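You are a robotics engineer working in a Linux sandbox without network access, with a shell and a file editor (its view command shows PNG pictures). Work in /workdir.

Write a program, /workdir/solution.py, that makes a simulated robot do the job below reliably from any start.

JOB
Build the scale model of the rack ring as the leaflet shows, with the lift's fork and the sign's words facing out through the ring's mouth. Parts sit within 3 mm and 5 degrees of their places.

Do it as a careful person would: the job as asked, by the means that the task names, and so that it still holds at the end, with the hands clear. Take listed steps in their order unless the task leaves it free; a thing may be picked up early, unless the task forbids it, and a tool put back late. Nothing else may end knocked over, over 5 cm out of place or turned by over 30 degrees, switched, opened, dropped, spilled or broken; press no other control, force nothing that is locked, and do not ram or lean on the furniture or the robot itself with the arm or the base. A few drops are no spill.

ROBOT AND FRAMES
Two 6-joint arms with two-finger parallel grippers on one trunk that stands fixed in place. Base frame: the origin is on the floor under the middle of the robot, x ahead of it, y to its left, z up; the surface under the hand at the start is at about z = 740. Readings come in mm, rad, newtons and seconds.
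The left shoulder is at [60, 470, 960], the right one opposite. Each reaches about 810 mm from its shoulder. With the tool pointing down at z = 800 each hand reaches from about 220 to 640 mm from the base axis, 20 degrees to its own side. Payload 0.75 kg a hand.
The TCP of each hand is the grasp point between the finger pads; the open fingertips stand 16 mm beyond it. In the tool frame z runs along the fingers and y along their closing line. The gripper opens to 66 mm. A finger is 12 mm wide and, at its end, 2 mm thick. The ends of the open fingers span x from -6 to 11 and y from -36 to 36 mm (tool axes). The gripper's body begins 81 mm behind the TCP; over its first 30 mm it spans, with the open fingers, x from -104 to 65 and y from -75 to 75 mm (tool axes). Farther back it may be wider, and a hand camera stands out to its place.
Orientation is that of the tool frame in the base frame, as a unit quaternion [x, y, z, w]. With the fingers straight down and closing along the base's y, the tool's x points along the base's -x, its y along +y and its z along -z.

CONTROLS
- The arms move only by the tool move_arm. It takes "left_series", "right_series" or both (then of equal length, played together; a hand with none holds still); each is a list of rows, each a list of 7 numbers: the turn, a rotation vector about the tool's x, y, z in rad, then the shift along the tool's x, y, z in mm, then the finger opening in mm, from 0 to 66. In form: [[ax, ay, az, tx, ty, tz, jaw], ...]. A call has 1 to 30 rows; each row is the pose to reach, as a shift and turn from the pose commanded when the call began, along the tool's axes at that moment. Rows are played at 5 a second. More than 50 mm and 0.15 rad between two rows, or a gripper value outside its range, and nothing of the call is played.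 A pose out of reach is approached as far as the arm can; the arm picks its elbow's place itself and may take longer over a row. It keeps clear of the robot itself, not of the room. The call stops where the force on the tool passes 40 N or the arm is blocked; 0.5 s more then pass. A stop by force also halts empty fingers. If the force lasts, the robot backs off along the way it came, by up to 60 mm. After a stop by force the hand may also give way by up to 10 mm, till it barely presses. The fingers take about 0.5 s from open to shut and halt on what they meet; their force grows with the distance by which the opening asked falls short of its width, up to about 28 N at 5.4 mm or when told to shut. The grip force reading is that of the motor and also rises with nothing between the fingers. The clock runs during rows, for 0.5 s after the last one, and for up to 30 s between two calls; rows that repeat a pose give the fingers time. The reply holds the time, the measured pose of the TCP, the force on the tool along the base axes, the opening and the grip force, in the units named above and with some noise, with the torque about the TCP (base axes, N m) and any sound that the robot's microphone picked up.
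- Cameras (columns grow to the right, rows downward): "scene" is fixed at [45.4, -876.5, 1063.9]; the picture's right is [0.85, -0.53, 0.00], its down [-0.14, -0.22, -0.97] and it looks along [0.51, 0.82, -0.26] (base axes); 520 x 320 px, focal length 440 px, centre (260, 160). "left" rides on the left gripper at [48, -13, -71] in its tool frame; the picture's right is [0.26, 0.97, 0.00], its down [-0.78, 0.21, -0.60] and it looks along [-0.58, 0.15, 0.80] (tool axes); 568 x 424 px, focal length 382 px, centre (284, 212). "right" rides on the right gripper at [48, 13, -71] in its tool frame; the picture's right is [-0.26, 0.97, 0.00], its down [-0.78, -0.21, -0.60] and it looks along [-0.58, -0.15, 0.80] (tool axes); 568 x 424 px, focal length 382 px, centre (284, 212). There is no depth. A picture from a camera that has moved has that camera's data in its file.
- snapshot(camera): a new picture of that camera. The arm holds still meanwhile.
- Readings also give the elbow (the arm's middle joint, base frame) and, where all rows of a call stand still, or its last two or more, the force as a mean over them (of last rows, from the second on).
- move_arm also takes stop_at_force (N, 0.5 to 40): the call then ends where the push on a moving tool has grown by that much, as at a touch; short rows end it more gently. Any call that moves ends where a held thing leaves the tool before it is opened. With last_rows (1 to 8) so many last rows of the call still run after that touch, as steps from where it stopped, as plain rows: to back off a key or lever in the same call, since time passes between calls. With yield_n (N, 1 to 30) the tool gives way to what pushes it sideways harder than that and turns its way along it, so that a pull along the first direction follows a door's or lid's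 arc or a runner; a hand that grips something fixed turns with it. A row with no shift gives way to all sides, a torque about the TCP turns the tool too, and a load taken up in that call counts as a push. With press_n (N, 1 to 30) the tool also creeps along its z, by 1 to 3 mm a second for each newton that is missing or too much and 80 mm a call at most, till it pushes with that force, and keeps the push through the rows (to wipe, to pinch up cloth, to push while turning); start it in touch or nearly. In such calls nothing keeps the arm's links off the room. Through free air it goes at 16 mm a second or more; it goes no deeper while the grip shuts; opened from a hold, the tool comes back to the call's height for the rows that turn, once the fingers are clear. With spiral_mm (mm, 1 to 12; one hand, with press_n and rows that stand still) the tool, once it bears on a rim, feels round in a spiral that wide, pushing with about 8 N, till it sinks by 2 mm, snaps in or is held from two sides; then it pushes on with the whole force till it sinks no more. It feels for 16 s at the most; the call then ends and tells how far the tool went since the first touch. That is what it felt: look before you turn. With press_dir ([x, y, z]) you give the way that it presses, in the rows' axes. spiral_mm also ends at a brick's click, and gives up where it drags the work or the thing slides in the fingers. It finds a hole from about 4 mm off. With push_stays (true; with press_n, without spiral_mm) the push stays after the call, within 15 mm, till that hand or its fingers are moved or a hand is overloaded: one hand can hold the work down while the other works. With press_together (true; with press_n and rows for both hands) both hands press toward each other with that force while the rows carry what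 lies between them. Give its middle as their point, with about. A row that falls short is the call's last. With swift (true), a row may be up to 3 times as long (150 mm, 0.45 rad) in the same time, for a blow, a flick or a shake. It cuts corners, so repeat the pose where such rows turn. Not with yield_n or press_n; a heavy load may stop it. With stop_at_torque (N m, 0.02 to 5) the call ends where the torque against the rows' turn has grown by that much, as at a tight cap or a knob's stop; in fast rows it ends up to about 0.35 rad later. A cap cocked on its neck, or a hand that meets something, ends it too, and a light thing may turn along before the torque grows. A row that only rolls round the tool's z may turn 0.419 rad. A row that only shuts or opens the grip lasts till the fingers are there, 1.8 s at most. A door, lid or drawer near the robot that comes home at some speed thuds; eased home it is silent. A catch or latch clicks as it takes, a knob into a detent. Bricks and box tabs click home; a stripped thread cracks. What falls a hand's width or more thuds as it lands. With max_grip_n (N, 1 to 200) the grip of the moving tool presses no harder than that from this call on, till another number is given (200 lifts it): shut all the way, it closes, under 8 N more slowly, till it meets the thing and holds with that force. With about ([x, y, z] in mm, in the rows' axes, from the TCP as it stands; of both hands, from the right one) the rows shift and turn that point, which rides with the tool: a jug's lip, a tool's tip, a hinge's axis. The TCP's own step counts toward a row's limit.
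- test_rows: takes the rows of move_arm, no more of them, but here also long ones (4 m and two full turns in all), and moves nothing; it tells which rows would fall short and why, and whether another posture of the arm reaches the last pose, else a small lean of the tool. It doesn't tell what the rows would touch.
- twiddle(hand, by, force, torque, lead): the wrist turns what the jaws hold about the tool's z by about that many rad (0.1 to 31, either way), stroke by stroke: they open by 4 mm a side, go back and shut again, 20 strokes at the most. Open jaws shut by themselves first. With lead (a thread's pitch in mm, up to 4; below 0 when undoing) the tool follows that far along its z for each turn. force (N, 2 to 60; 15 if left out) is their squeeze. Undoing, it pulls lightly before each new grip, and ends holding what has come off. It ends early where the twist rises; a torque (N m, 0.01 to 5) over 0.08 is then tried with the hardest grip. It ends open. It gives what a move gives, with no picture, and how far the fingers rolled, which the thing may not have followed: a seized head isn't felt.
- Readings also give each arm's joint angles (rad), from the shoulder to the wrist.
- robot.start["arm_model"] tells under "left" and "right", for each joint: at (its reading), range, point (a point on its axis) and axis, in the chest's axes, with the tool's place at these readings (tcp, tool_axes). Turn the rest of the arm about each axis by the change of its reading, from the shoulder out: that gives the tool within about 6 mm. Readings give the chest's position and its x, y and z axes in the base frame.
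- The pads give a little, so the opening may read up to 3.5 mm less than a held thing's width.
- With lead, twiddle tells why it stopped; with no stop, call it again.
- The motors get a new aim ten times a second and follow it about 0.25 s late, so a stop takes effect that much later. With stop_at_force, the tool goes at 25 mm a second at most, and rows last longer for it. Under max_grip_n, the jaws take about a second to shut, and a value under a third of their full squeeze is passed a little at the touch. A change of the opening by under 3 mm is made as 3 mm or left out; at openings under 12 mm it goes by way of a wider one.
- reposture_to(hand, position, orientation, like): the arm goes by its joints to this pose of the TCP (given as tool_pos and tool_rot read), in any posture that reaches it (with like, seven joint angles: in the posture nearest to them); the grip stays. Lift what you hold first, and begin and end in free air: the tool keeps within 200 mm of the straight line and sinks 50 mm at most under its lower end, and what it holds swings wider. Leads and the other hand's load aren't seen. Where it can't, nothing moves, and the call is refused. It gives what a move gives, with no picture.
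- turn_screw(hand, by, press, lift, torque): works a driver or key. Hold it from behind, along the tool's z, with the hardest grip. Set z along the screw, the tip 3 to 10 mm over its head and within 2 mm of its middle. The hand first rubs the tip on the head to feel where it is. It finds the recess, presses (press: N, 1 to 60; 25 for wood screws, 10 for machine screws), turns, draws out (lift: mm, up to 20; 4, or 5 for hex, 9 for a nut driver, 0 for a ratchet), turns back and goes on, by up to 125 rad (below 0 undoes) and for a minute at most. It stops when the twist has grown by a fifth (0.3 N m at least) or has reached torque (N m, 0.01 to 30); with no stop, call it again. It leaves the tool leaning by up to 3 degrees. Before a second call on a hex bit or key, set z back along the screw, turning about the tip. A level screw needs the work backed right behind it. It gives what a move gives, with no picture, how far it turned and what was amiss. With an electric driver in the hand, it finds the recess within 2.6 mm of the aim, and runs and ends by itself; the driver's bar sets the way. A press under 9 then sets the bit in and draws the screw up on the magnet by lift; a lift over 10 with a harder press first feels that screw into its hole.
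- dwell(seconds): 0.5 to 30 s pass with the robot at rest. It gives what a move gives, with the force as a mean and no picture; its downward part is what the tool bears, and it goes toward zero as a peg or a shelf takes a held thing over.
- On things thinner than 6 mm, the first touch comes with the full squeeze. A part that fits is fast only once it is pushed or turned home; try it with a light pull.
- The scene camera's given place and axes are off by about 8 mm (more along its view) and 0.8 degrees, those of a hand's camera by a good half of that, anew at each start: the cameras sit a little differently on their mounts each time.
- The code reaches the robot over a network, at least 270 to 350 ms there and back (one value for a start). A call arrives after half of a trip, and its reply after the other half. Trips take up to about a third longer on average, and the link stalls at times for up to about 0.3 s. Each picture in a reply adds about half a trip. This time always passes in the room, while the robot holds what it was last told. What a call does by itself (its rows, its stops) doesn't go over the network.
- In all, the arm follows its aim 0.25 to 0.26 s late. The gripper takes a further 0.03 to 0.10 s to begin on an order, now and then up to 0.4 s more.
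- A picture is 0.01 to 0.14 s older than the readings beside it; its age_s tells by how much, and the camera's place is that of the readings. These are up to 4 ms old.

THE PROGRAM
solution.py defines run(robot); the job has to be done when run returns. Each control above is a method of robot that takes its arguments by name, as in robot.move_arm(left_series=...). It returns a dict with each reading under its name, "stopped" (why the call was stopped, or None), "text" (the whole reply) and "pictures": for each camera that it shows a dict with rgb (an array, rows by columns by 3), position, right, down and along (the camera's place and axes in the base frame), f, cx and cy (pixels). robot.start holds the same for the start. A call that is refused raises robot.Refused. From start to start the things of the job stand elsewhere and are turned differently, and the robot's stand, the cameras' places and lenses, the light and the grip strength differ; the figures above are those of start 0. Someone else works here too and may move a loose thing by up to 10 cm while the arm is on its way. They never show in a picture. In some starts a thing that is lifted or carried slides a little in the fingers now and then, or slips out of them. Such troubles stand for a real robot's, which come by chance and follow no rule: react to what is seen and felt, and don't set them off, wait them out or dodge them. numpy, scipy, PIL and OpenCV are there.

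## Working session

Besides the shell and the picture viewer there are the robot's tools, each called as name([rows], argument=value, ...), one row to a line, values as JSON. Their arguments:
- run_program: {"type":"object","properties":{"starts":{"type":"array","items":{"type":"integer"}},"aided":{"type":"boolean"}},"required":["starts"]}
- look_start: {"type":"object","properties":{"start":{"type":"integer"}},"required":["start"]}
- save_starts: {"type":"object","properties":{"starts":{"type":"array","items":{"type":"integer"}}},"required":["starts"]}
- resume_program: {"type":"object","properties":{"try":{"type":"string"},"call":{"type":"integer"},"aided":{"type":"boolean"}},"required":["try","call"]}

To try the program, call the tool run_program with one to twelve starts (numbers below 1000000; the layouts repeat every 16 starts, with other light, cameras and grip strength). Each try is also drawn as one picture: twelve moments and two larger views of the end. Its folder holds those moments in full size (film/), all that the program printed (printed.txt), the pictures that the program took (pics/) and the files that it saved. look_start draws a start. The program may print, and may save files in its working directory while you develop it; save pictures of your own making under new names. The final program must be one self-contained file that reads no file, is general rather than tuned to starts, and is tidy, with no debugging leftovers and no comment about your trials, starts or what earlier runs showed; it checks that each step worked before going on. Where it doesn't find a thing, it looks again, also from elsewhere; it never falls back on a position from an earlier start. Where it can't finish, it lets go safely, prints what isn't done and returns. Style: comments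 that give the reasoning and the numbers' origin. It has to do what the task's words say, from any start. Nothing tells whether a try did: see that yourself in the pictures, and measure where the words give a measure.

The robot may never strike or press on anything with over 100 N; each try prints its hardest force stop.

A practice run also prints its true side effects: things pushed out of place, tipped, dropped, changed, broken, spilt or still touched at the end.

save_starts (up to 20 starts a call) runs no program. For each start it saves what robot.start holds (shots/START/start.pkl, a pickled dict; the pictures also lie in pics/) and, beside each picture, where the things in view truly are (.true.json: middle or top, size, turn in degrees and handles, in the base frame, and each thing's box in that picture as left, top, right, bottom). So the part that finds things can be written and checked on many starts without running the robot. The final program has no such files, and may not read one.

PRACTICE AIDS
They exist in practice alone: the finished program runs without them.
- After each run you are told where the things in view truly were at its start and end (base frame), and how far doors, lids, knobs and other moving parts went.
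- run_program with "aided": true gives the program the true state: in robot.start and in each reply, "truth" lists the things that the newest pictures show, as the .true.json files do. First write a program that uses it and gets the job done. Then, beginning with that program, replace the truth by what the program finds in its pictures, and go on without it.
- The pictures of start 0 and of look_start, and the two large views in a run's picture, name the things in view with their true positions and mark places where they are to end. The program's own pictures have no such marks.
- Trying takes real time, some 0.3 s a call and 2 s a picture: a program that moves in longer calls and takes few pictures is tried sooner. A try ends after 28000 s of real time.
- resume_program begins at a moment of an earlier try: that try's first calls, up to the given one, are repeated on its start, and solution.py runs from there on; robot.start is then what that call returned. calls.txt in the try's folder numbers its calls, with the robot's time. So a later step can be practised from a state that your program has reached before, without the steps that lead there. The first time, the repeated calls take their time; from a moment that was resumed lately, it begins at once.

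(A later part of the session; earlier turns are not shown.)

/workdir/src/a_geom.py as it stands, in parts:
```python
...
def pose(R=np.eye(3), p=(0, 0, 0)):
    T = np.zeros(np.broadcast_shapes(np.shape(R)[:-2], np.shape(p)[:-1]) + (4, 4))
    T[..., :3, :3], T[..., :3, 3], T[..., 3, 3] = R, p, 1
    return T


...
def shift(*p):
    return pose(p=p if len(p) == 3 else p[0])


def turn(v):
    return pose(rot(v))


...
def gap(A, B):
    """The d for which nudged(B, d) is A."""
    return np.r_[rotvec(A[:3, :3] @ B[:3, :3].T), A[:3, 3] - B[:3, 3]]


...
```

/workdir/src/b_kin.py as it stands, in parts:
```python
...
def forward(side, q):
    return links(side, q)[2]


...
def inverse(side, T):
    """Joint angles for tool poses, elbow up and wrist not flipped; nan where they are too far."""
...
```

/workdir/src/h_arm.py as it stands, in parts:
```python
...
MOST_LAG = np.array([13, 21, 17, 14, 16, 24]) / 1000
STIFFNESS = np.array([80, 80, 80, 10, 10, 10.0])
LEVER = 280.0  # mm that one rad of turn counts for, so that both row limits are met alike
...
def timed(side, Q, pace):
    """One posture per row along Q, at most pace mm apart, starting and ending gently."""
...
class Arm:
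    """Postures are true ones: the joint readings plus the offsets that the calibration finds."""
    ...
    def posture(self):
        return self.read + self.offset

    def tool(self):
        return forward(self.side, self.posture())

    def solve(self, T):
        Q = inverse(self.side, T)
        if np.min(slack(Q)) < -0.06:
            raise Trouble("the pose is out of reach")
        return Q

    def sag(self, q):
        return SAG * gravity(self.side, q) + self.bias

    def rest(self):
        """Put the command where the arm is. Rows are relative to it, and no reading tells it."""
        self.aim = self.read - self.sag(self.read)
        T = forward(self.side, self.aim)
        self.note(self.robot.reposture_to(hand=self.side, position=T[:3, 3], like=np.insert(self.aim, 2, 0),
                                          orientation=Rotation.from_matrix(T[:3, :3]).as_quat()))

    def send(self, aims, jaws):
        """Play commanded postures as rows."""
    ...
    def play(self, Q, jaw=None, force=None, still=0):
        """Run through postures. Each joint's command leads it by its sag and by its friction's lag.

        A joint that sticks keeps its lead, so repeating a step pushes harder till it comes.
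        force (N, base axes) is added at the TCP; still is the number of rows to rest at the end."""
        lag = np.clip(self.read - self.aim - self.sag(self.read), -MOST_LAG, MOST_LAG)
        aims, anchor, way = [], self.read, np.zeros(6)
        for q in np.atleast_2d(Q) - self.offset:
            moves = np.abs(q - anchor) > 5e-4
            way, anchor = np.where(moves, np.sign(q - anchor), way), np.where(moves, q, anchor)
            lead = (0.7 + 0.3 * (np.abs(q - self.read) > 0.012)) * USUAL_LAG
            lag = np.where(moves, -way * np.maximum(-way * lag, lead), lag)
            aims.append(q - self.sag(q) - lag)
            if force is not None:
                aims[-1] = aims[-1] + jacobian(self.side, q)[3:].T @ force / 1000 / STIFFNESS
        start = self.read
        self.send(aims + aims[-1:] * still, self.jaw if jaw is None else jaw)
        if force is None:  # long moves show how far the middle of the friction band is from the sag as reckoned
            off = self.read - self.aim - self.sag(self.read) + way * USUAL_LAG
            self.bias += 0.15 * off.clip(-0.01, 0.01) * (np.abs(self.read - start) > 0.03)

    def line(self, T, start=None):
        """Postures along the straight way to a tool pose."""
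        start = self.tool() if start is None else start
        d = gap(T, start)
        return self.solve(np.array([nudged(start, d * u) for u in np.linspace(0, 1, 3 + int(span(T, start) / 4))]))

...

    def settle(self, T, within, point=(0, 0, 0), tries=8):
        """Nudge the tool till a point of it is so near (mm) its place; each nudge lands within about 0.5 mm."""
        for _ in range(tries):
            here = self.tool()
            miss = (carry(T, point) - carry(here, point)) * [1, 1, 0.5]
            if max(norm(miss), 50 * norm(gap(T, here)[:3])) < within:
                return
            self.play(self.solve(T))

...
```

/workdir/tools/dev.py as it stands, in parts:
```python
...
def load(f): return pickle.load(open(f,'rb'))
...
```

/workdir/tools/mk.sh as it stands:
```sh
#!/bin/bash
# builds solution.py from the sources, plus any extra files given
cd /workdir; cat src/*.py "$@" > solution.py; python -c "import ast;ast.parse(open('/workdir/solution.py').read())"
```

```bash
cd /workdir && python - <<'E'
exec(open('/workdir/tools/dev.py').read())
np.set_printoptions(precision=1)
q0,LOG=load('runs/011_start6/fric.pkl')
u=np.r_[[1000]*3,1,1,1]
for k,l in enumerate(LOG[:72]):
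    c,q=l['left']; qq=q.copy(); qq[:3]=c[:3]
    A=forward('left',q0['left']+qq); B=forward('left',q0['left']); C=forward('left',q0['left']+c)
    print(k%36,'wrist rot base',gap(A,B)[:3]*1000,'cmd',gap(C,B)[:3]*1000,'| right err',gap(forward('right',q0['right']+l['right'][1]),forward('right',q0['right']+l['right'][0]))*u)
E
```

```text
0 wrist rot base [5.9 9.2 3.8] cmd [0. 0. 0.] | right err [-9.4 27.  -0.5 -1.2  1.2 -7.9]
1 wrist rot base [5.4 8.9 3.8] cmd [-0.3  0.3  0.9] | right err [-9.3 26.4  0.2 -1.8  1.  -8.1]
2 wrist rot base [5.6 8.8 3.7] cmd [-0.6  0.6  1.8] | right err [-8.2 24.5 -0.1 -1.7  1.1 -7.6]
3 wrist rot base [3.8 6.9 3.9] cmd [-0.9  0.9  2.7] | right err [-7.2 22.  -0.5 -1.5  0.9 -7.3]
4 wrist rot base [3.9 6.9 3.9] cmd [-1.2  1.2  3.6] | right err [-6.6 20.1 -0.4 -1.2  1.  -6.3]
5 wrist rot base [3.8 6.9 3.9] cmd [-1.5  1.5  4.6] | right err [-5.7 18.  -0.3 -0.9  1.2 -5.5]
6 wrist rot base [3.9 6.9 3.8] cmd [-1.7  1.7  5.5] | right err [-5.7 17.9 -0.3 -1.1  1.1 -5. ]
7 wrist rot base [3.9 7.1 3.9] cmd [-2.   2.   6.4] | right err [-6.  18.5 -0.3 -1.2  1.  -4.2]
8 wrist rot base [3.6 6.7 3.9] cmd [-2.3  2.3  7.3] | right err [-4.7 14.8 -0.3 -0.7  1.2 -4. ]
9 wrist rot base [4.6 8.9 5.5] cmd [-2.6  2.6  8.2] | right err [-4.7 15.1 -0.2 -1.2  1.  -4. ]
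10 wrist rot base [4.5 8.8 5.5] cmd [-2.9  2.9  9.1] | right err [-4.5 14.5 -0.3 -1.3  0.9 -3.5]
11 wrist rot base [4.6 8.8 5.5] cmd [-3.2  3.2 10. ] | right err [-3.9 13.4 -0.4 -1.5  0.8 -3.8]
12 wrist rot base [3.7 9.6 5.8] cmd [-3.5  3.5 10.9] | right err [-3.8 13.3 -0.4 -1.6  0.8 -3. ]
13 wrist rot base [4.  9.5 5.7] cmd [-3.8  3.8 11.8] | right err [-2.8 10.5  0.2 -1.2  0.8 -2.5]
14 wrist rot base [3.7 9.6 6.1] cmd [-4.1  4.1 12.8] | right err [-2.1  8.9  0.1 -0.7  1.  -2.4]
15 wrist rot base [-2.1  3.1  8.6] cmd [-4.4  4.4 13.7] | right err [-2.7  9.9  0.1 -0.8  0.9 -2.1]
16 wrist rot base [-2.1  3.2  8.6] cmd [-4.7  4.7 14.6] | right err [-2.2  9.3  0.7 -0.5  0.6 -1.9]
17 wrist rot base [-1.7  5.8 12.1] cmd [-4.9  4.9 15.5] | right err [-2.7  9.7  0.9 -1.2  0.3 -2.2]
18 wrist rot base [-1.9  6.3 12.6] cmd [-5.2  5.2 16.4] | right err [-3.2 10.2  0.6 -1.4 -0.1 -2.2]
19 wrist rot base [-2.   6.3 12.6] cmd [-5.5  5.5 17.3] | right err [-2.7  9.4  0.7 -1.5  0.1 -2.1]
20 wrist rot base [-2.   6.3 12.6] cmd [-5.8  5.8 18.2] | right err [-3.   9.7  0.5 -1.8 -0.3 -2. ]
21 wrist rot base [-2.3  6.  12.6] cmd [-6.1  6.1 19.1] | right err [-2.6  9.3  0.7 -2.2 -0.3 -2. ]
22 wrist rot base [-2.2  5.9 12.5] cmd [-6.4  6.4 20. ] | right err [-4.  12.9  0.5 -2.3 -0.4 -2.4]
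23 wrist rot base [-2.2  5.9 12.5] cmd [-6.7  6.7 21. ] | right err [-3.4 11.4  0.7 -1.9 -0.1 -1.9]
24 wrist rot base [-2.6  6.2 14. ] cmd [-7.   7.  21.9] | right err [-3.2 10.9  0.6 -1.1  0.2 -2.3]
25 wrist rot base [-6.2  4.9 21. ] cmd [-7.3  7.3 22.8] | right err [-3.2 10.6  0.4 -1.3 -0.1 -2.3]
26 wrist rot base [-6.1  4.9 21. ] cmd [-7.6  7.6 23.7] | right err [-3.9 12.3  0.3 -1.5 -0.1 -2.5]
27 wrist rot base [-3.5 11.3 26.2] cmd [-7.9  7.9 24.6] | right err [-3.3 10.6  0.3 -1.1 -0.  -1.8]
28 wrist rot base [-5.6  8.9 26. ] cmd [-8.2  8.2 25.5] | right err [-3.2 10.6  0.4 -1.6 -0.2 -2. ]
29 wrist rot base [-5.5  8.9 26. ] cmd [-8.4  8.4 26.4] | right err [-3.4 11.4  0.6 -1.3  0.2 -2.4]
30 wrist rot base [-5.9  8.6 26.3] cmd [-8.7  8.7 27.3] | right err [-3.7 11.5  0.4 -1.7 -0.2 -2.5]
31 wrist rot base [-5.6  8.5 25.9] cmd [-9.   9.  28.3] | right err [-3.6 11.4  0.4 -1.7 -0.2 -1.7]
32 wrist rot base [-5.9  8.7 26.3] cmd [-9.3  9.3 29.2] | right err [-4.  12.7  0.3 -1.7 -0.2 -1.3]
33 wrist rot base [-9.7  8.  32.4] cmd [-9.6  9.6 30.1] | right err [-2.7  9.3  0.5 -1.2  0.1 -1.3]
34 wrist rot base [-8.8  7.1 32.1] cmd [-9.9  9.9 31. ] | right err [-2.6  9.2  0.5 -0.7  0.3 -1.5]
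35 wrist rot base [-9.6  5.3 31.7] cmd [-10.2  10.2  31.9] | right err [-2.4  8.8  0.7 -0.4  0.5 -1.3]
0 wrist rot base [-9.9  5.8 32.2] cmd [-10.2  10.2  31.9] | right err [-2.7  9.5  0.6 -0.5  0.4 -1.5]
1 wrist rot base [-6.8 14.2 32.9] cmd [-9.5 10.9 31.9] | right err [-3.1 10.2  0.6 -1.3  0.3 -1.9]
2 wrist rot base [-6.8 14.3 32.9] cmd [-8.9 11.7 31.8] | right err [-2.8  9.3  0.4 -1.6  0.3 -2.1]
3 wrist rot base [-6.4 14.6 32.9] cmd [-8.2 12.4 31.8] | right err [-3.5 12.3 -0.5 -2.3 -0.1 -3.2]
4 wrist rot base [-6.4 14.6 32.9] cmd [-7.5 13.2 31.8] | right err [-5.  15.6 -0.5 -3.  -0.2 -4.4]
5 wrist rot base [-7.9 13.2 33.2] cmd [-6.9 13.9 31.8] | right err [-5.1 15.6 -0.5 -3.4 -0.2 -4.5]
6 wrist rot base [-8.2 12.8 33.2] cmd [-6.2 14.7 31.7] | right err [-6.7 19.9 -0.7 -4.  -0.2 -6.1]
7 wrist rot base [-8.2 12.9 33.2] cmd [-5.6 15.4 31.7] | right err [-6.9 20.1 -0.8 -4.3 -0.1 -6.2]
8 wrist rot base [-8.2 12.8 33.2] cmd [-4.9 16.2 31.7] | right err [-6.7 19.8 -0.8 -4.6 -0.1 -6.1]
9 wrist rot base [-5.6 20.1 34.2] cmd [-4.2 16.9 31.6] | right err [-6.6 19.5 -0.8 -5.1 -0.1 -6.1]
10 wrist rot base [-4.  21.4 33.7] cmd [-3.6 17.7 31.6] | right err [-6.5 19.7  0.6 -5.5 -0.1 -6.2]
11 wrist rot base [-3.7 21.7 33.7] cmd [-2.9 18.4 31.6] | right err [-7.5 21.7  0.8 -5.9  0.  -6.9]
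12 wrist rot base [-3.7 21.7 33.7] cmd [-2.2 19.2 31.6] | right err [-7.9 21.9  0.6 -5.4  0.2 -7.3]
13 wrist rot base [-3.7 21.6 33.7] cmd [-1.6 19.9 31.5] | right err [-7.8 21.4  0.5 -5.8  0.2 -7.2]
14 wrist rot base [-5.  22.5 34.1] cmd [-0.9 20.7 31.5] | right err [-8.  21.8  0.4 -6.2  0.2 -7.5]
15 wrist rot base [ 2.4 25.6 31.7] cmd [-0.3 21.4 31.5] | right err [-7.8 22.2  2.  -6.4  0.4 -7.2]
16 wrist rot base [ 5.6 27.8 32.3] cmd [ 0.4 22.2 31.5] | right err [-7.8 23.2  1.  -6.5  0.3 -7.5]
17 wrist rot base [ 5.6 27.7 32.3] cmd [ 1.1 22.9 31.4] | right err [-7.9 22.5  0.  -6.  -0.3 -7. ]
18 wrist rot base [ 5.9 28.1 32.2] cmd [ 1.7 23.7 31.4] | right err [-7.7 21.8 -0.1 -6.3 -0.3 -6.9]
19 wrist rot base [ 5.9 28.1 32.2] cmd [ 2.4 24.4 31.4] | right err [-7.9 22.6  1.4 -6.4 -0.4 -7.2]
20 wrist rot base [ 6.  27.7 32.1] cmd [ 3.1 25.2 31.3] | right err [-7.3 22.1  1.  -6.8 -0.2 -7. ]
21 wrist rot base [ 6.  27.7 32.1] cmd [ 3.7 25.9 31.3] | right err [-7.6 22.   1.5 -7.1 -0.1 -6.5]
22 wrist rot base [ 6.  27.7 32.1] cmd [ 4.4 26.7 31.3] | right err [-7.6 21.9  0.7 -6.3  0.2 -6.8]
23 wrist rot base [ 5.9 27.6 32.1] cmd [ 5.  27.4 31.3] | right err [-8.  22.3  0.4 -6.4  0.1 -6. ]
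24 wrist rot base [ 5.9 27.6 32.1] cmd [ 5.7 28.2 31.2] | right err [-8.2 23.1  0.5 -6.3  0.5 -6.7]
25 wrist rot base [ 5.9 27.6 32.1] cmd [ 6.4 28.9 31.2] | right err [-8.  22.2  0.5 -6.4  0.7 -6.5]
26 wrist rot base [ 9.8 34.8 32.9] cmd [ 7.  29.7 31.2] | right err [-8.2 22.9  2.4 -6.8  0.7 -6.8]
27 wrist rot base [11.4 36.4 32.7] cmd [ 7.7 30.4 31.1] | right err [-7.5 21.5  1.9 -6.8  0.9 -6.3]
28 wrist rot base [11.5 36.1 31.3] cmd [ 8.4 31.2 31.1] | right err [-7.1 20.9  0.3 -6.3 -0.7 -5.7]
29 wrist rot base [11.6 36.2 31.2] cmd [ 9.  31.9 31.1] | right err [-7.6 21.6 -0.  -5.7 -0.4 -6.3]
30 wrist rot base [10.6 37.  31.5] cmd [ 9.7 32.7 31.1] | right err [-7.9 22.2 -0.1 -6.  -0.4 -6.1]
31 wrist rot base [10.6 37.  31.5] cmd [10.3 33.4 31. ] | right err [-7.9 22.5 -0.  -5.9 -0.1 -5.8]
32 wrist rot base [10.5 36.9 31.5] cmd [11.  34.2 31. ] | right err [-7.9 22.3 -0.3 -6.1 -0.1 -5.7]
33 wrist rot base [23.  42.4 30.5] cmd [11.7 34.9 31. ] | right err [-8.1 23.2  1.3 -6.4 -0.1 -6.2]
34 wrist rot base [24.1 43.6 30.4] cmd [12.3 35.7 31. ] | right err [-8.3 23.2  1.1 -6.5 -0.2 -6.2]
35 wrist rot base [24.3 43.8 30.4] cmd [13.  36.4 30.9] | right err [-8.3 23.2  2.3 -6.8 -0.3 -6.3]
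```

```bash
cd /workdir && python - <<'E'
exec(open('/workdir/tools/dev.py').read())
np.set_printoptions(precision=2)
sets={}
q0,LOG=load('runs/008_start6/fric.pkl')
for s in q0: sets['e1'+s]=(s,[(q0[s]+l['D'][-1],q0[s]+l[s],1 if k<44+0 else -1) for k,l in enumerate(LOG) if l['tag']=='stair'])
q0,LOG=load('runs/011_start6/fric.pkl')
sets['e3left']=('left',[(q0['left']+l['left'][0],q0['left']+l['left'][1],0) for l in LOG[8:72]])
for name,(s,D) in sets.items():
    C=np.array([d[0] for d in D]); Q=np.array([d[1] for d in D]); Q[:,:3]=C[:,:3]
    Tc,Tq=forward(s,C),forward(s,Q)
    E=np.array([gap(a,b)[:3] for a,b in zip(Tq,Tc)])*1000
    print(name)
    if name!='e3left':
        A=np.array([gap(b,Tc[0])[:3] for b in Tc])*1000
        for k in range(21): print('  ',A[k],E[k],' | back',E[40-k] if 0<k<20 else '')
E
```

```text
e1left
   [0. 0. 0.] [ 4.96  3.32 -2.6 ]  | back 
   [-2.91 -9.52 -0.69] [ 0.84  6.67 -5.04]  | back [ 2.29 -2.32 -1.93]
   [ -5.77 -19.06  -1.37] [ 1.82  0.55 -4.34]  | back [ 0.52 -5.82  0.1 ]
   [ -8.57 -28.62  -2.03] [-0.2   3.6  -1.71]  | back [-0.46 -4.93  2.49]
   [-11.32 -38.2   -2.66] [ 2.37 -1.39 -3.98]  | back [-1.44  1.97 -2.22]
   [-14.01 -47.8   -3.28] [ 4.22  2.54 -1.5 ]  | back [ 1.7  -1.37  1.03]
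   [-16.66 -57.42  -3.88] [4.25 2.12 1.85]  | back [ 0.44  5.56 -4.14]
   [-19.24 -67.07  -4.45] [-0.32  7.65  2.73]  | back [ 2.88  0.96 -4.5 ]
   [-21.78 -76.73  -5.01] [-4.01  2.9   3.55]  | back [ 0.38 -1.61 -3.49]
   [-24.26 -86.41  -5.55] [-3.11  4.42 -0.55]  | back [-1.67 -3.79 -1.38]
   [-26.69 -96.12  -6.08] [-8.5  1.4 -0. ]  | back [-2.23 -6.24 -0.71]
   [ -29.06 -105.84   -6.58] [0.32 4.81 0.78]  | back [ 0.66 -4.81 -2.88]
   [ -31.38 -115.58   -7.06] [-0.96  6.42  0.55]  | back [ 1.17 -2.54 -5.02]
   [ -33.64 -125.34   -7.52] [-0.96  9.46 -0.3 ]  | back [ 4.81  0.06 -8.31]
   [ -35.85 -135.12   -7.97] [ 1.89  8.14 -4.07]  | back [ 0.4   4.85 -4.26]
   [ -38.   -144.91   -8.4 ] [ 1.27  6.31 -0.84]  | back [ 0.4   0.81 -3.07]
   [ -40.1  -154.73   -8.8 ] [1.4  4.88 1.13]  | back [-1.68  1.1  -1.74]
   [ -42.14 -164.56   -9.19] [0.17 6.46 0.41]  | back [ 6.54  3.53 -1.66]
   [ -44.13 -174.41   -9.56] [0.52 7.34 0.88]  | back [-1.3   6.49  2.4 ]
   [ -46.07 -184.28   -9.92] [1.24 6.37 3.94]  | back [3.81 4.15 3.17]
   [ -47.95 -194.16  -10.25] [0.29 7.29 6.6 ]  | back 
e1right
   [0. 0. 0.] [-0.86  1.49  5.38]  | back 
   [ 1.08 -9.34  1.26] [0.82 4.36 1.1 ]  | back [-1.48 -1.3   2.01]
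   [  2.11 -18.69   2.51] [ 2.85  6.69 -3.13]  | back [0.18 0.94 1.15]
   [  3.07 -28.04   3.75] [ 1.33  5.55 -4.93]  | back [ 0.55 -3.61  1.09]
   [  3.98 -37.41   4.99] [ 3.23  4.34 -6.75]  | back [-0.61 -3.25  0.17]
   [  4.83 -46.78   6.21] [ 0.39  2.7  -6.4 ]  | back [-1.    0.58 -3.55]
   [  5.61 -56.15   7.43] [ 2.7  -1.01 -6.38]  | back [-0.65 -4.41 -4.27]
   [  6.34 -65.54   8.64] [-2.9   4.32 -6.46]  | back [ 0.47 -1.32  4.02]
   [  7.   -74.93   9.84] [ 1.14  5.31 -3.99]  | back [-0.3  -4.5   2.82]
   [  7.61 -84.32  11.04] [ 4.32  4.32 -5.98]  | back [ 1.49 -2.1   4.82]
   [  8.15 -93.72  12.22] [-0.31  7.45 -5.87]  | back [ 0.77 -4.99  3.76]
   [   8.64 -103.13   13.4 ] [ 1.64  9.3  -6.52]  | back [ 2.98 -4.96  4.98]
   [   9.06 -112.54   14.57] [ 2.87  1.65 -4.63]  | back [ 0.33 -0.76  6.07]
   [   9.42 -121.95   15.73] [-0.58  5.25 -6.02]  | back [-1.17 -5.44  4.37]
   [   9.73 -131.37   16.88] [ 3.07  2.85 -4.8 ]  | back [ 1.53 -5.39  7.18]
   [   9.97 -140.79   18.03] [3.01 4.31 0.5 ]  | back [-1.24 -3.39  5.21]
   [  10.15 -150.22   19.17] [ 1.95  3.02 -1.79]  | back [-2.06 -4.16  5.2 ]
   [  10.27 -159.65   20.3 ] [ 2.33  5.02 -3.27]  | back [ 0.92 -2.85  5.09]
   [  10.33 -169.08   21.42] [ 1.84  4.94 -4.32]  | back [-0.09 -0.44  2.32]
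   [  10.33 -178.51   22.53] [ 3.08  0.13 -3.25]  | back [-1.77 -0.34 -0.05]
   [  10.27 -187.95   23.64] [-0.34  7.86 -4.56]  | back 
e3left
```

```bash
cd /workdir && python - <<'E'
s=open('src/h_arm.py').read()
s=s.replace("""        aims, anchor, way = [], self.read, np.zeros(6)
""","""        lag[3:] = 0
        aims, anchor, way = [], self.read, np.zeros(6)
""")
s=s.replace("STIFFNESS = np.array([80, 80, 80, 10, 10, 10.0])","STIFFNESS = np.array([200, 200, 200, 25, 25, 25.0])")
s=s.replace("""    def settle(""","""    def slide(self, by):
        self.send([inverse(self.side, shift(by) @ forward(self.side, self.aim))], self.jaw)

    def settle(""")
open('src/h_arm.py','w').write(s)
E
cat > tools/x_servo.py <<'E'


import pickle
def run(robot):
    np.set_printoptions(precision=1,suppress=True,linewidth=200)
    down=pose(np.diag([-1.,1,-1])); u=np.r_[[1000]*3,1,1,1]
    for side,poses in (('right',[shift(380,-230,900)@down, shift(420,-60,950)@turn(np.array([0.5,-0.3,0]))@down, shift(560,-200,930)@turn(np.array([0.3,-0.6,0]))@down]),):
        a=Arm(robot,side); a.rest()
        for T in poses:
            a.play(timed(side,np.linspace(a.posture(),a.solve(T),40),38))
            for k in range(8):
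                side_step=np.array([1.5,0,0])*(k>=4)
                top=shift(0,0,9)@shift(side_step)@T
                Q=np.r_[a.solve(np.array([top,top])),timed(side,a.line(shift(0,0,4)@T,top),2.5)]
                a.play(Q); e=[gap(a.tool(),shift(0,0,4)@T)*u]
                for h in (2,0):
                    a.slide((shift(0,0,h)@T)[:3,3]-a.tool()[:3,3]); e.append(gap(a.tool(),shift(0,0,h)@T)*u)
                print(*e,(a.read-a.aim-a.sag(a.read))*1000)
            print()
E
tools/mk.sh tools/x_servo.py
```

```text
(no output)
```

run_program(starts=[6], aided=true)

```text
start 6: the program ran to its end; ended at 105 s after 76 calls; force stops 0; side effects: none; picture: runs/012_start6/film.png
truly, at the start (base frame, mm): model board middle [416.0, 24.0, 750.0], turned -94.0 degrees; red footed rack section middle [365.0, 425.0, 800.0], turned -22.0 degrees; rack section middle [275.0, 298.0, 794.0], turned 146.0 degrees; rack section middle [412.0, 287.0, 794.0], turned 90.0 degrees; rack section middle [559.0, 307.0, 794.0], turned 8.0 degrees; green footed rack section middle [600.0, -355.0, 800.0], turned 149.0 degrees; model pedestal middle [354.0, -180.0, 753.0], turned -91.0 degrees; model lift mast middle [457.0, -230.0, 788.0], turned -90.0 degrees; model lift fork middle [328.0, -447.0, 749.0], turned 146.0 degrees; model bin middle [580.0, -157.0, 748.0], turned 84.0 degrees; model tie beam middle [430.0, -383.0, 744.0], turned 116.0 degrees; model sign middle [519.0, -230.0, 760.0], turned -90.0 degrees
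truly, at the end (base frame, mm): model board middle [416.0, 24.0, 750.0], turned -94.0 degrees; red footed rack section middle [365.0, 425.0, 800.0], turned -22.0 degrees; rack section middle [275.0, 298.0, 794.0], turned 146.0 degrees; rack section middle [412.0, 287.0, 794.0], turned 90.0 degrees; rack section middle [559.0, 307.0, 794.0], turned 8.0 degrees; green footed rack section middle [600.0, -355.0, 800.0], turned 149.0 degrees; model pedestal middle [354.0, -180.0, 753.0], turned -91.0 degrees; model lift mast middle [457.0, -230.0, 788.0], turned -90.0 degrees; model lift fork middle [328.0, -447.0, 749.0], turned 146.0 degrees; model bin middle [580.0, -157.0, 748.0], turned 84.0 degrees; model tie beam middle [430.0, -383.0, 744.0], turned 116.0 degrees; model sign middle [519.0, -230.0, 760.0], turned -90.0 degrees; leaflet middle [744.0, -16.0, 873.0], turned -91.0 degrees
3.9 -0.3  0.7 -0.6 -0.8] [-1.2  1.  -0.1  1.  -0.2  0.8] [-1.5  1.7 -1.9 -0.1 -0.9  0.6] [ -9.6  -7.  -11.4   1.9   8.7  -6.9]
[ 0.6 -0.5 -1.8 -0.5 -0.9  1.2] [ 0.1  0.1 -2.8  0.   0.1 -0.7] [ 1.7 -2.2 -2.4  0.6  0.7  0.3] [ -4.2 -10.5  -6.9   0.1   2.5  -1.1]
[-2.   2.6 -2.1  0.5  0.6 -0.4] [-2.7  3.3 -2.6 -0.4 -0.3 -0.5] [-0.2  0.7 -2.7 -0.   0.2  1.1] [ -3.2  -6.8 -10.2   0.3   5.7   0.1]

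[ 4.5 -8.4  4.5 -0.1  1.3  1.9] [ 4.2 -7.6  4.9 -1.   0.4 -0.1] [ 1.9 -6.2  8.4 -1.4  0.6 -1.6] [-0.3 -9.9 -3.5 -3.2 -4.1  0. ]
[-3.6  0.9  2.8  1.2 -1.8 -2.4] [-3.2 -0.7 -1.1  1.6 -1.7 -0.2] [-2.6 -1.  -1.5  0.7 -0.5  1.1] [-7.1 -7.5 -3.7  3.5  1.9 -9.5]
[ 3.9 -1.4 -0.7  0.2  1.  -0.1] [ 3.5 -1.5 -0.2 -0.3  1.   1. ] [ 5.3 -3.9  2.4 -0.4  1.   1.8] [ -2.5  -7.2 -13.4  -3.3   4.    6.5]
[ 0.6 -0.3  0.2 -0.2 -0.1  0.5] [ 2.6 -2.6 -1.1  0.6  0.5  1.4] [ 3.3 -1.4 -3.6  0.2 -0.5 -0.5] [  3.2 -10.2  -7.9  -2.8   2.3   6.8]
[ 1.8  1.7 -1.5  0.9 -0.  -0.8] [ 2.2  0.7 -2.3  0.8 -0.2  0.1] [ 3.8 -1.3 -0.3 -0.3  0.8  1.5] [ -5.8  -5.9 -12.4   1.8   3.   -0.5]
[-2.2  0.2  3.5 -0.6  0.7 -1.3] [-3.  -0.   6.4 -1.1  0.3 -0.6] [-2.5  1.4  6.8 -1.2  0.4  1.2] [ 1.8 -8.5 -5.5 -2.7  4.9  2.4]
[-0.  -4.8  3.5  0.9  0.4 -1.5] [ 0.1 -2.8  2.9  0.4  0.2 -0.2] [-0.4 -2.2  1.8 -0.1 -0.4  0.1] [-5.2 -3.4 -9.1 -0.9 -0.3 -2. ]
[ 1.6 -0.5  0.4  0.5  0.6 -0.8] [-1.2  0.7  0.9 -0.3 -0.3 -1.5] [-1.4  0.5  0.9 -0.4 -0.4  0.1] [-3.6 -5.2 -4.4 -1.2 -0.8  1. ]

[ 1.1  1.   2.8 -0.9 -1.1 -0.8] [-0.2  2.7  0.6 -0.3 -1.4 -1.7] [-1.   5.2 -3.5 -0.3 -1.7 -1.2] [ -0.5 -11.4   9.2   7.7  -4.9  -9. ]
[ 2.2 -0.2 -2.4  0.4 -0.3 -0.1] [ 2.1  0.2 -4.3  0.2  0.2  1.3] [ 2.3  0.1 -2.9 -0.1  0.5 -0.4] [ -3.5  -7.2 -11.5   1.6   5.8   1. ]
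[ 6.2 -1.2 -0.5 -0.6  1.   0.2] [ 8.  -4.9  1.5 -0.1  1.3  1.7] [ 7.4 -4.3  0.9  0.6 -1.  -0.1] [  4.7 -11.   -3.6   9.2  -2.6  -6.6]
[-0.1  1.   1.  -2.   2.2  0.2] [ 3.1 -3.5  7.2 -1.6  3.3  1.6] [ 1.8 -3.7  7.6  1.4 -1.3 -1. ] [  4.8 -10.   -5.3   0.3  -0.8  -1.4]
[-1.8  1.6 -0.7  1.3  0.3 -2. ] [-3.3  5.1 -0.7 -0.2 -0.5 -2.9] [-4.6  4.9  0.  -0.3 -0.5 -1.1] [-5.8  3.3 -6.7  2.3 -2.2 -6.3]
[-2.2  3.8 -0.1  0.8  0.3 -2.2] [-3.   5.4 -1.6  0.   0.1 -1.6] [-4.   7.5 -2.2 -0.9 -0.3 -1.2] [-3.1  1.4 -8.5 -1.7  3.8  2.6]
[ 0.9  1.  -2.2  1.   1.2 -1.7] [-0.7  3.3 -1.7 -0.   0.8 -1.8] [-0.6  3.2 -1.6 -0.2  0.7 -0.2] [  0.9   4.1 -14.9  -5.1   2.1   8.8]
[-1.5  3.6  3.1  0.2  1.3 -1.1] [-3.3  1.7  2.1 -0.2  0.7 -0.8] [-3.1  1.9  2.  -0.3  0.7  1.2] [  1.8  -3.  -12.3  -5.7   8.8   5.4]
```

```bash
cd /workdir && head -12 $(ls -d runs/* | tail -1)/printed.txt
```

```text
[ 3.1 -3.6  0.8  0.6 -0.2  0.8] [ 3.5 -4.4  0.9 -0.  -0.6  0.6] [ 3.2 -3.9  0.5 -0.  -0.4 -0.5] [ -7.1 -13.1  -1.1   2.4  -0.6  -7. ]
[ 2.6 -1.2  2.5 -1.1  1.4  0.2] [ 2.9 -1.5  4.3 -0.8  1.5  0. ] [ 3.5 -2.2  5.5 -1.3  1.2 -0.4] [  5.2 -10.2  -3.6   1.6  -2.1   2.9]
[-3.8  4.5 -2.2 -0.8  0.4 -1.8] [-4.7  6.3 -2.3 -0.  -0.7 -0.8] [-3.4  4.5 -2.6  0.6 -0.4  0.6] [ 4.  -3.7 -6.5  2.1  3.8 -1.8]
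[ 0.9 -1.3 -2.6  1.9  0.5 -1.1] [-1.9  2.6 -0.5 -0.3 -0.  -1.8] [-2.2  3.1 -0.5 -0.5 -0.1  0. ] [-4.9 -1.9 -8.6  0.1  1.1  2.5]
[ 1.3 -1.2 -0.5  0.4  0.6 -0.6] [ 2.   0.  -1.3 -0.5  0.1 -0.1] [ 0.1  2.4 -1.4 -0.6 -0.   0.1] [-2.1 -6.2 -7.9  1.7  3.9 -0.8]
[-3.4  3.9 -0.3  0.7 -0.6 -0.8] [-1.2  1.  -0.1  1.  -0.2  0.8] [-1.5  1.7 -1.9 -0.1 -0.9  0.6] [ -9.6  -7.  -11.4   1.9   8.7  -6.9]
[ 0.6 -0.5 -1.8 -0.5 -0.9  1.2] [ 0.1  0.1 -2.8  0.   0.1 -0.7] [ 1.7 -2.2 -2.4  0.6  0.7  0.3] [ -4.2 -10.5  -6.9   0.1   2.5  -1.1]
[-2.   2.6 -2.1  0.5  0.6 -0.4] [-2.7  3.3 -2.6 -0.4 -0.3 -0.5] [-0.2  0.7 -2.7 -0.   0.2  1.1] [ -3.2  -6.8 -10.2   0.3   5.7   0.1]

[ 4.5 -8.4  4.5 -0.1  1.3  1.9] [ 4.2 -7.6  4.9 -1.   0.4 -0.1] [ 1.9 -6.2  8.4 -1.4  0.6 -1.6] [-0.3 -9.9 -3.5 -3.2 -4.1  0. ]
[-3.6  0.9  2.8  1.2 -1.8 -2.4] [-3.2 -0.7 -1.1  1.6 -1.7 -0.2] [-2.6 -1.  -1.5  0.7 -0.5  1.1] [-7.1 -7.5 -3.7  3.5  1.9 -9.5]
[ 3.9 -1.4 -0.7  0.2  1.  -0.1] [ 3.5 -1.5 -0.2 -0.3  1.   1. ] [ 5.3 -3.9  2.4 -0.4  1.   1.8] [ -2.5  -7.2 -13.4  -3.3   4.    6.5]
```

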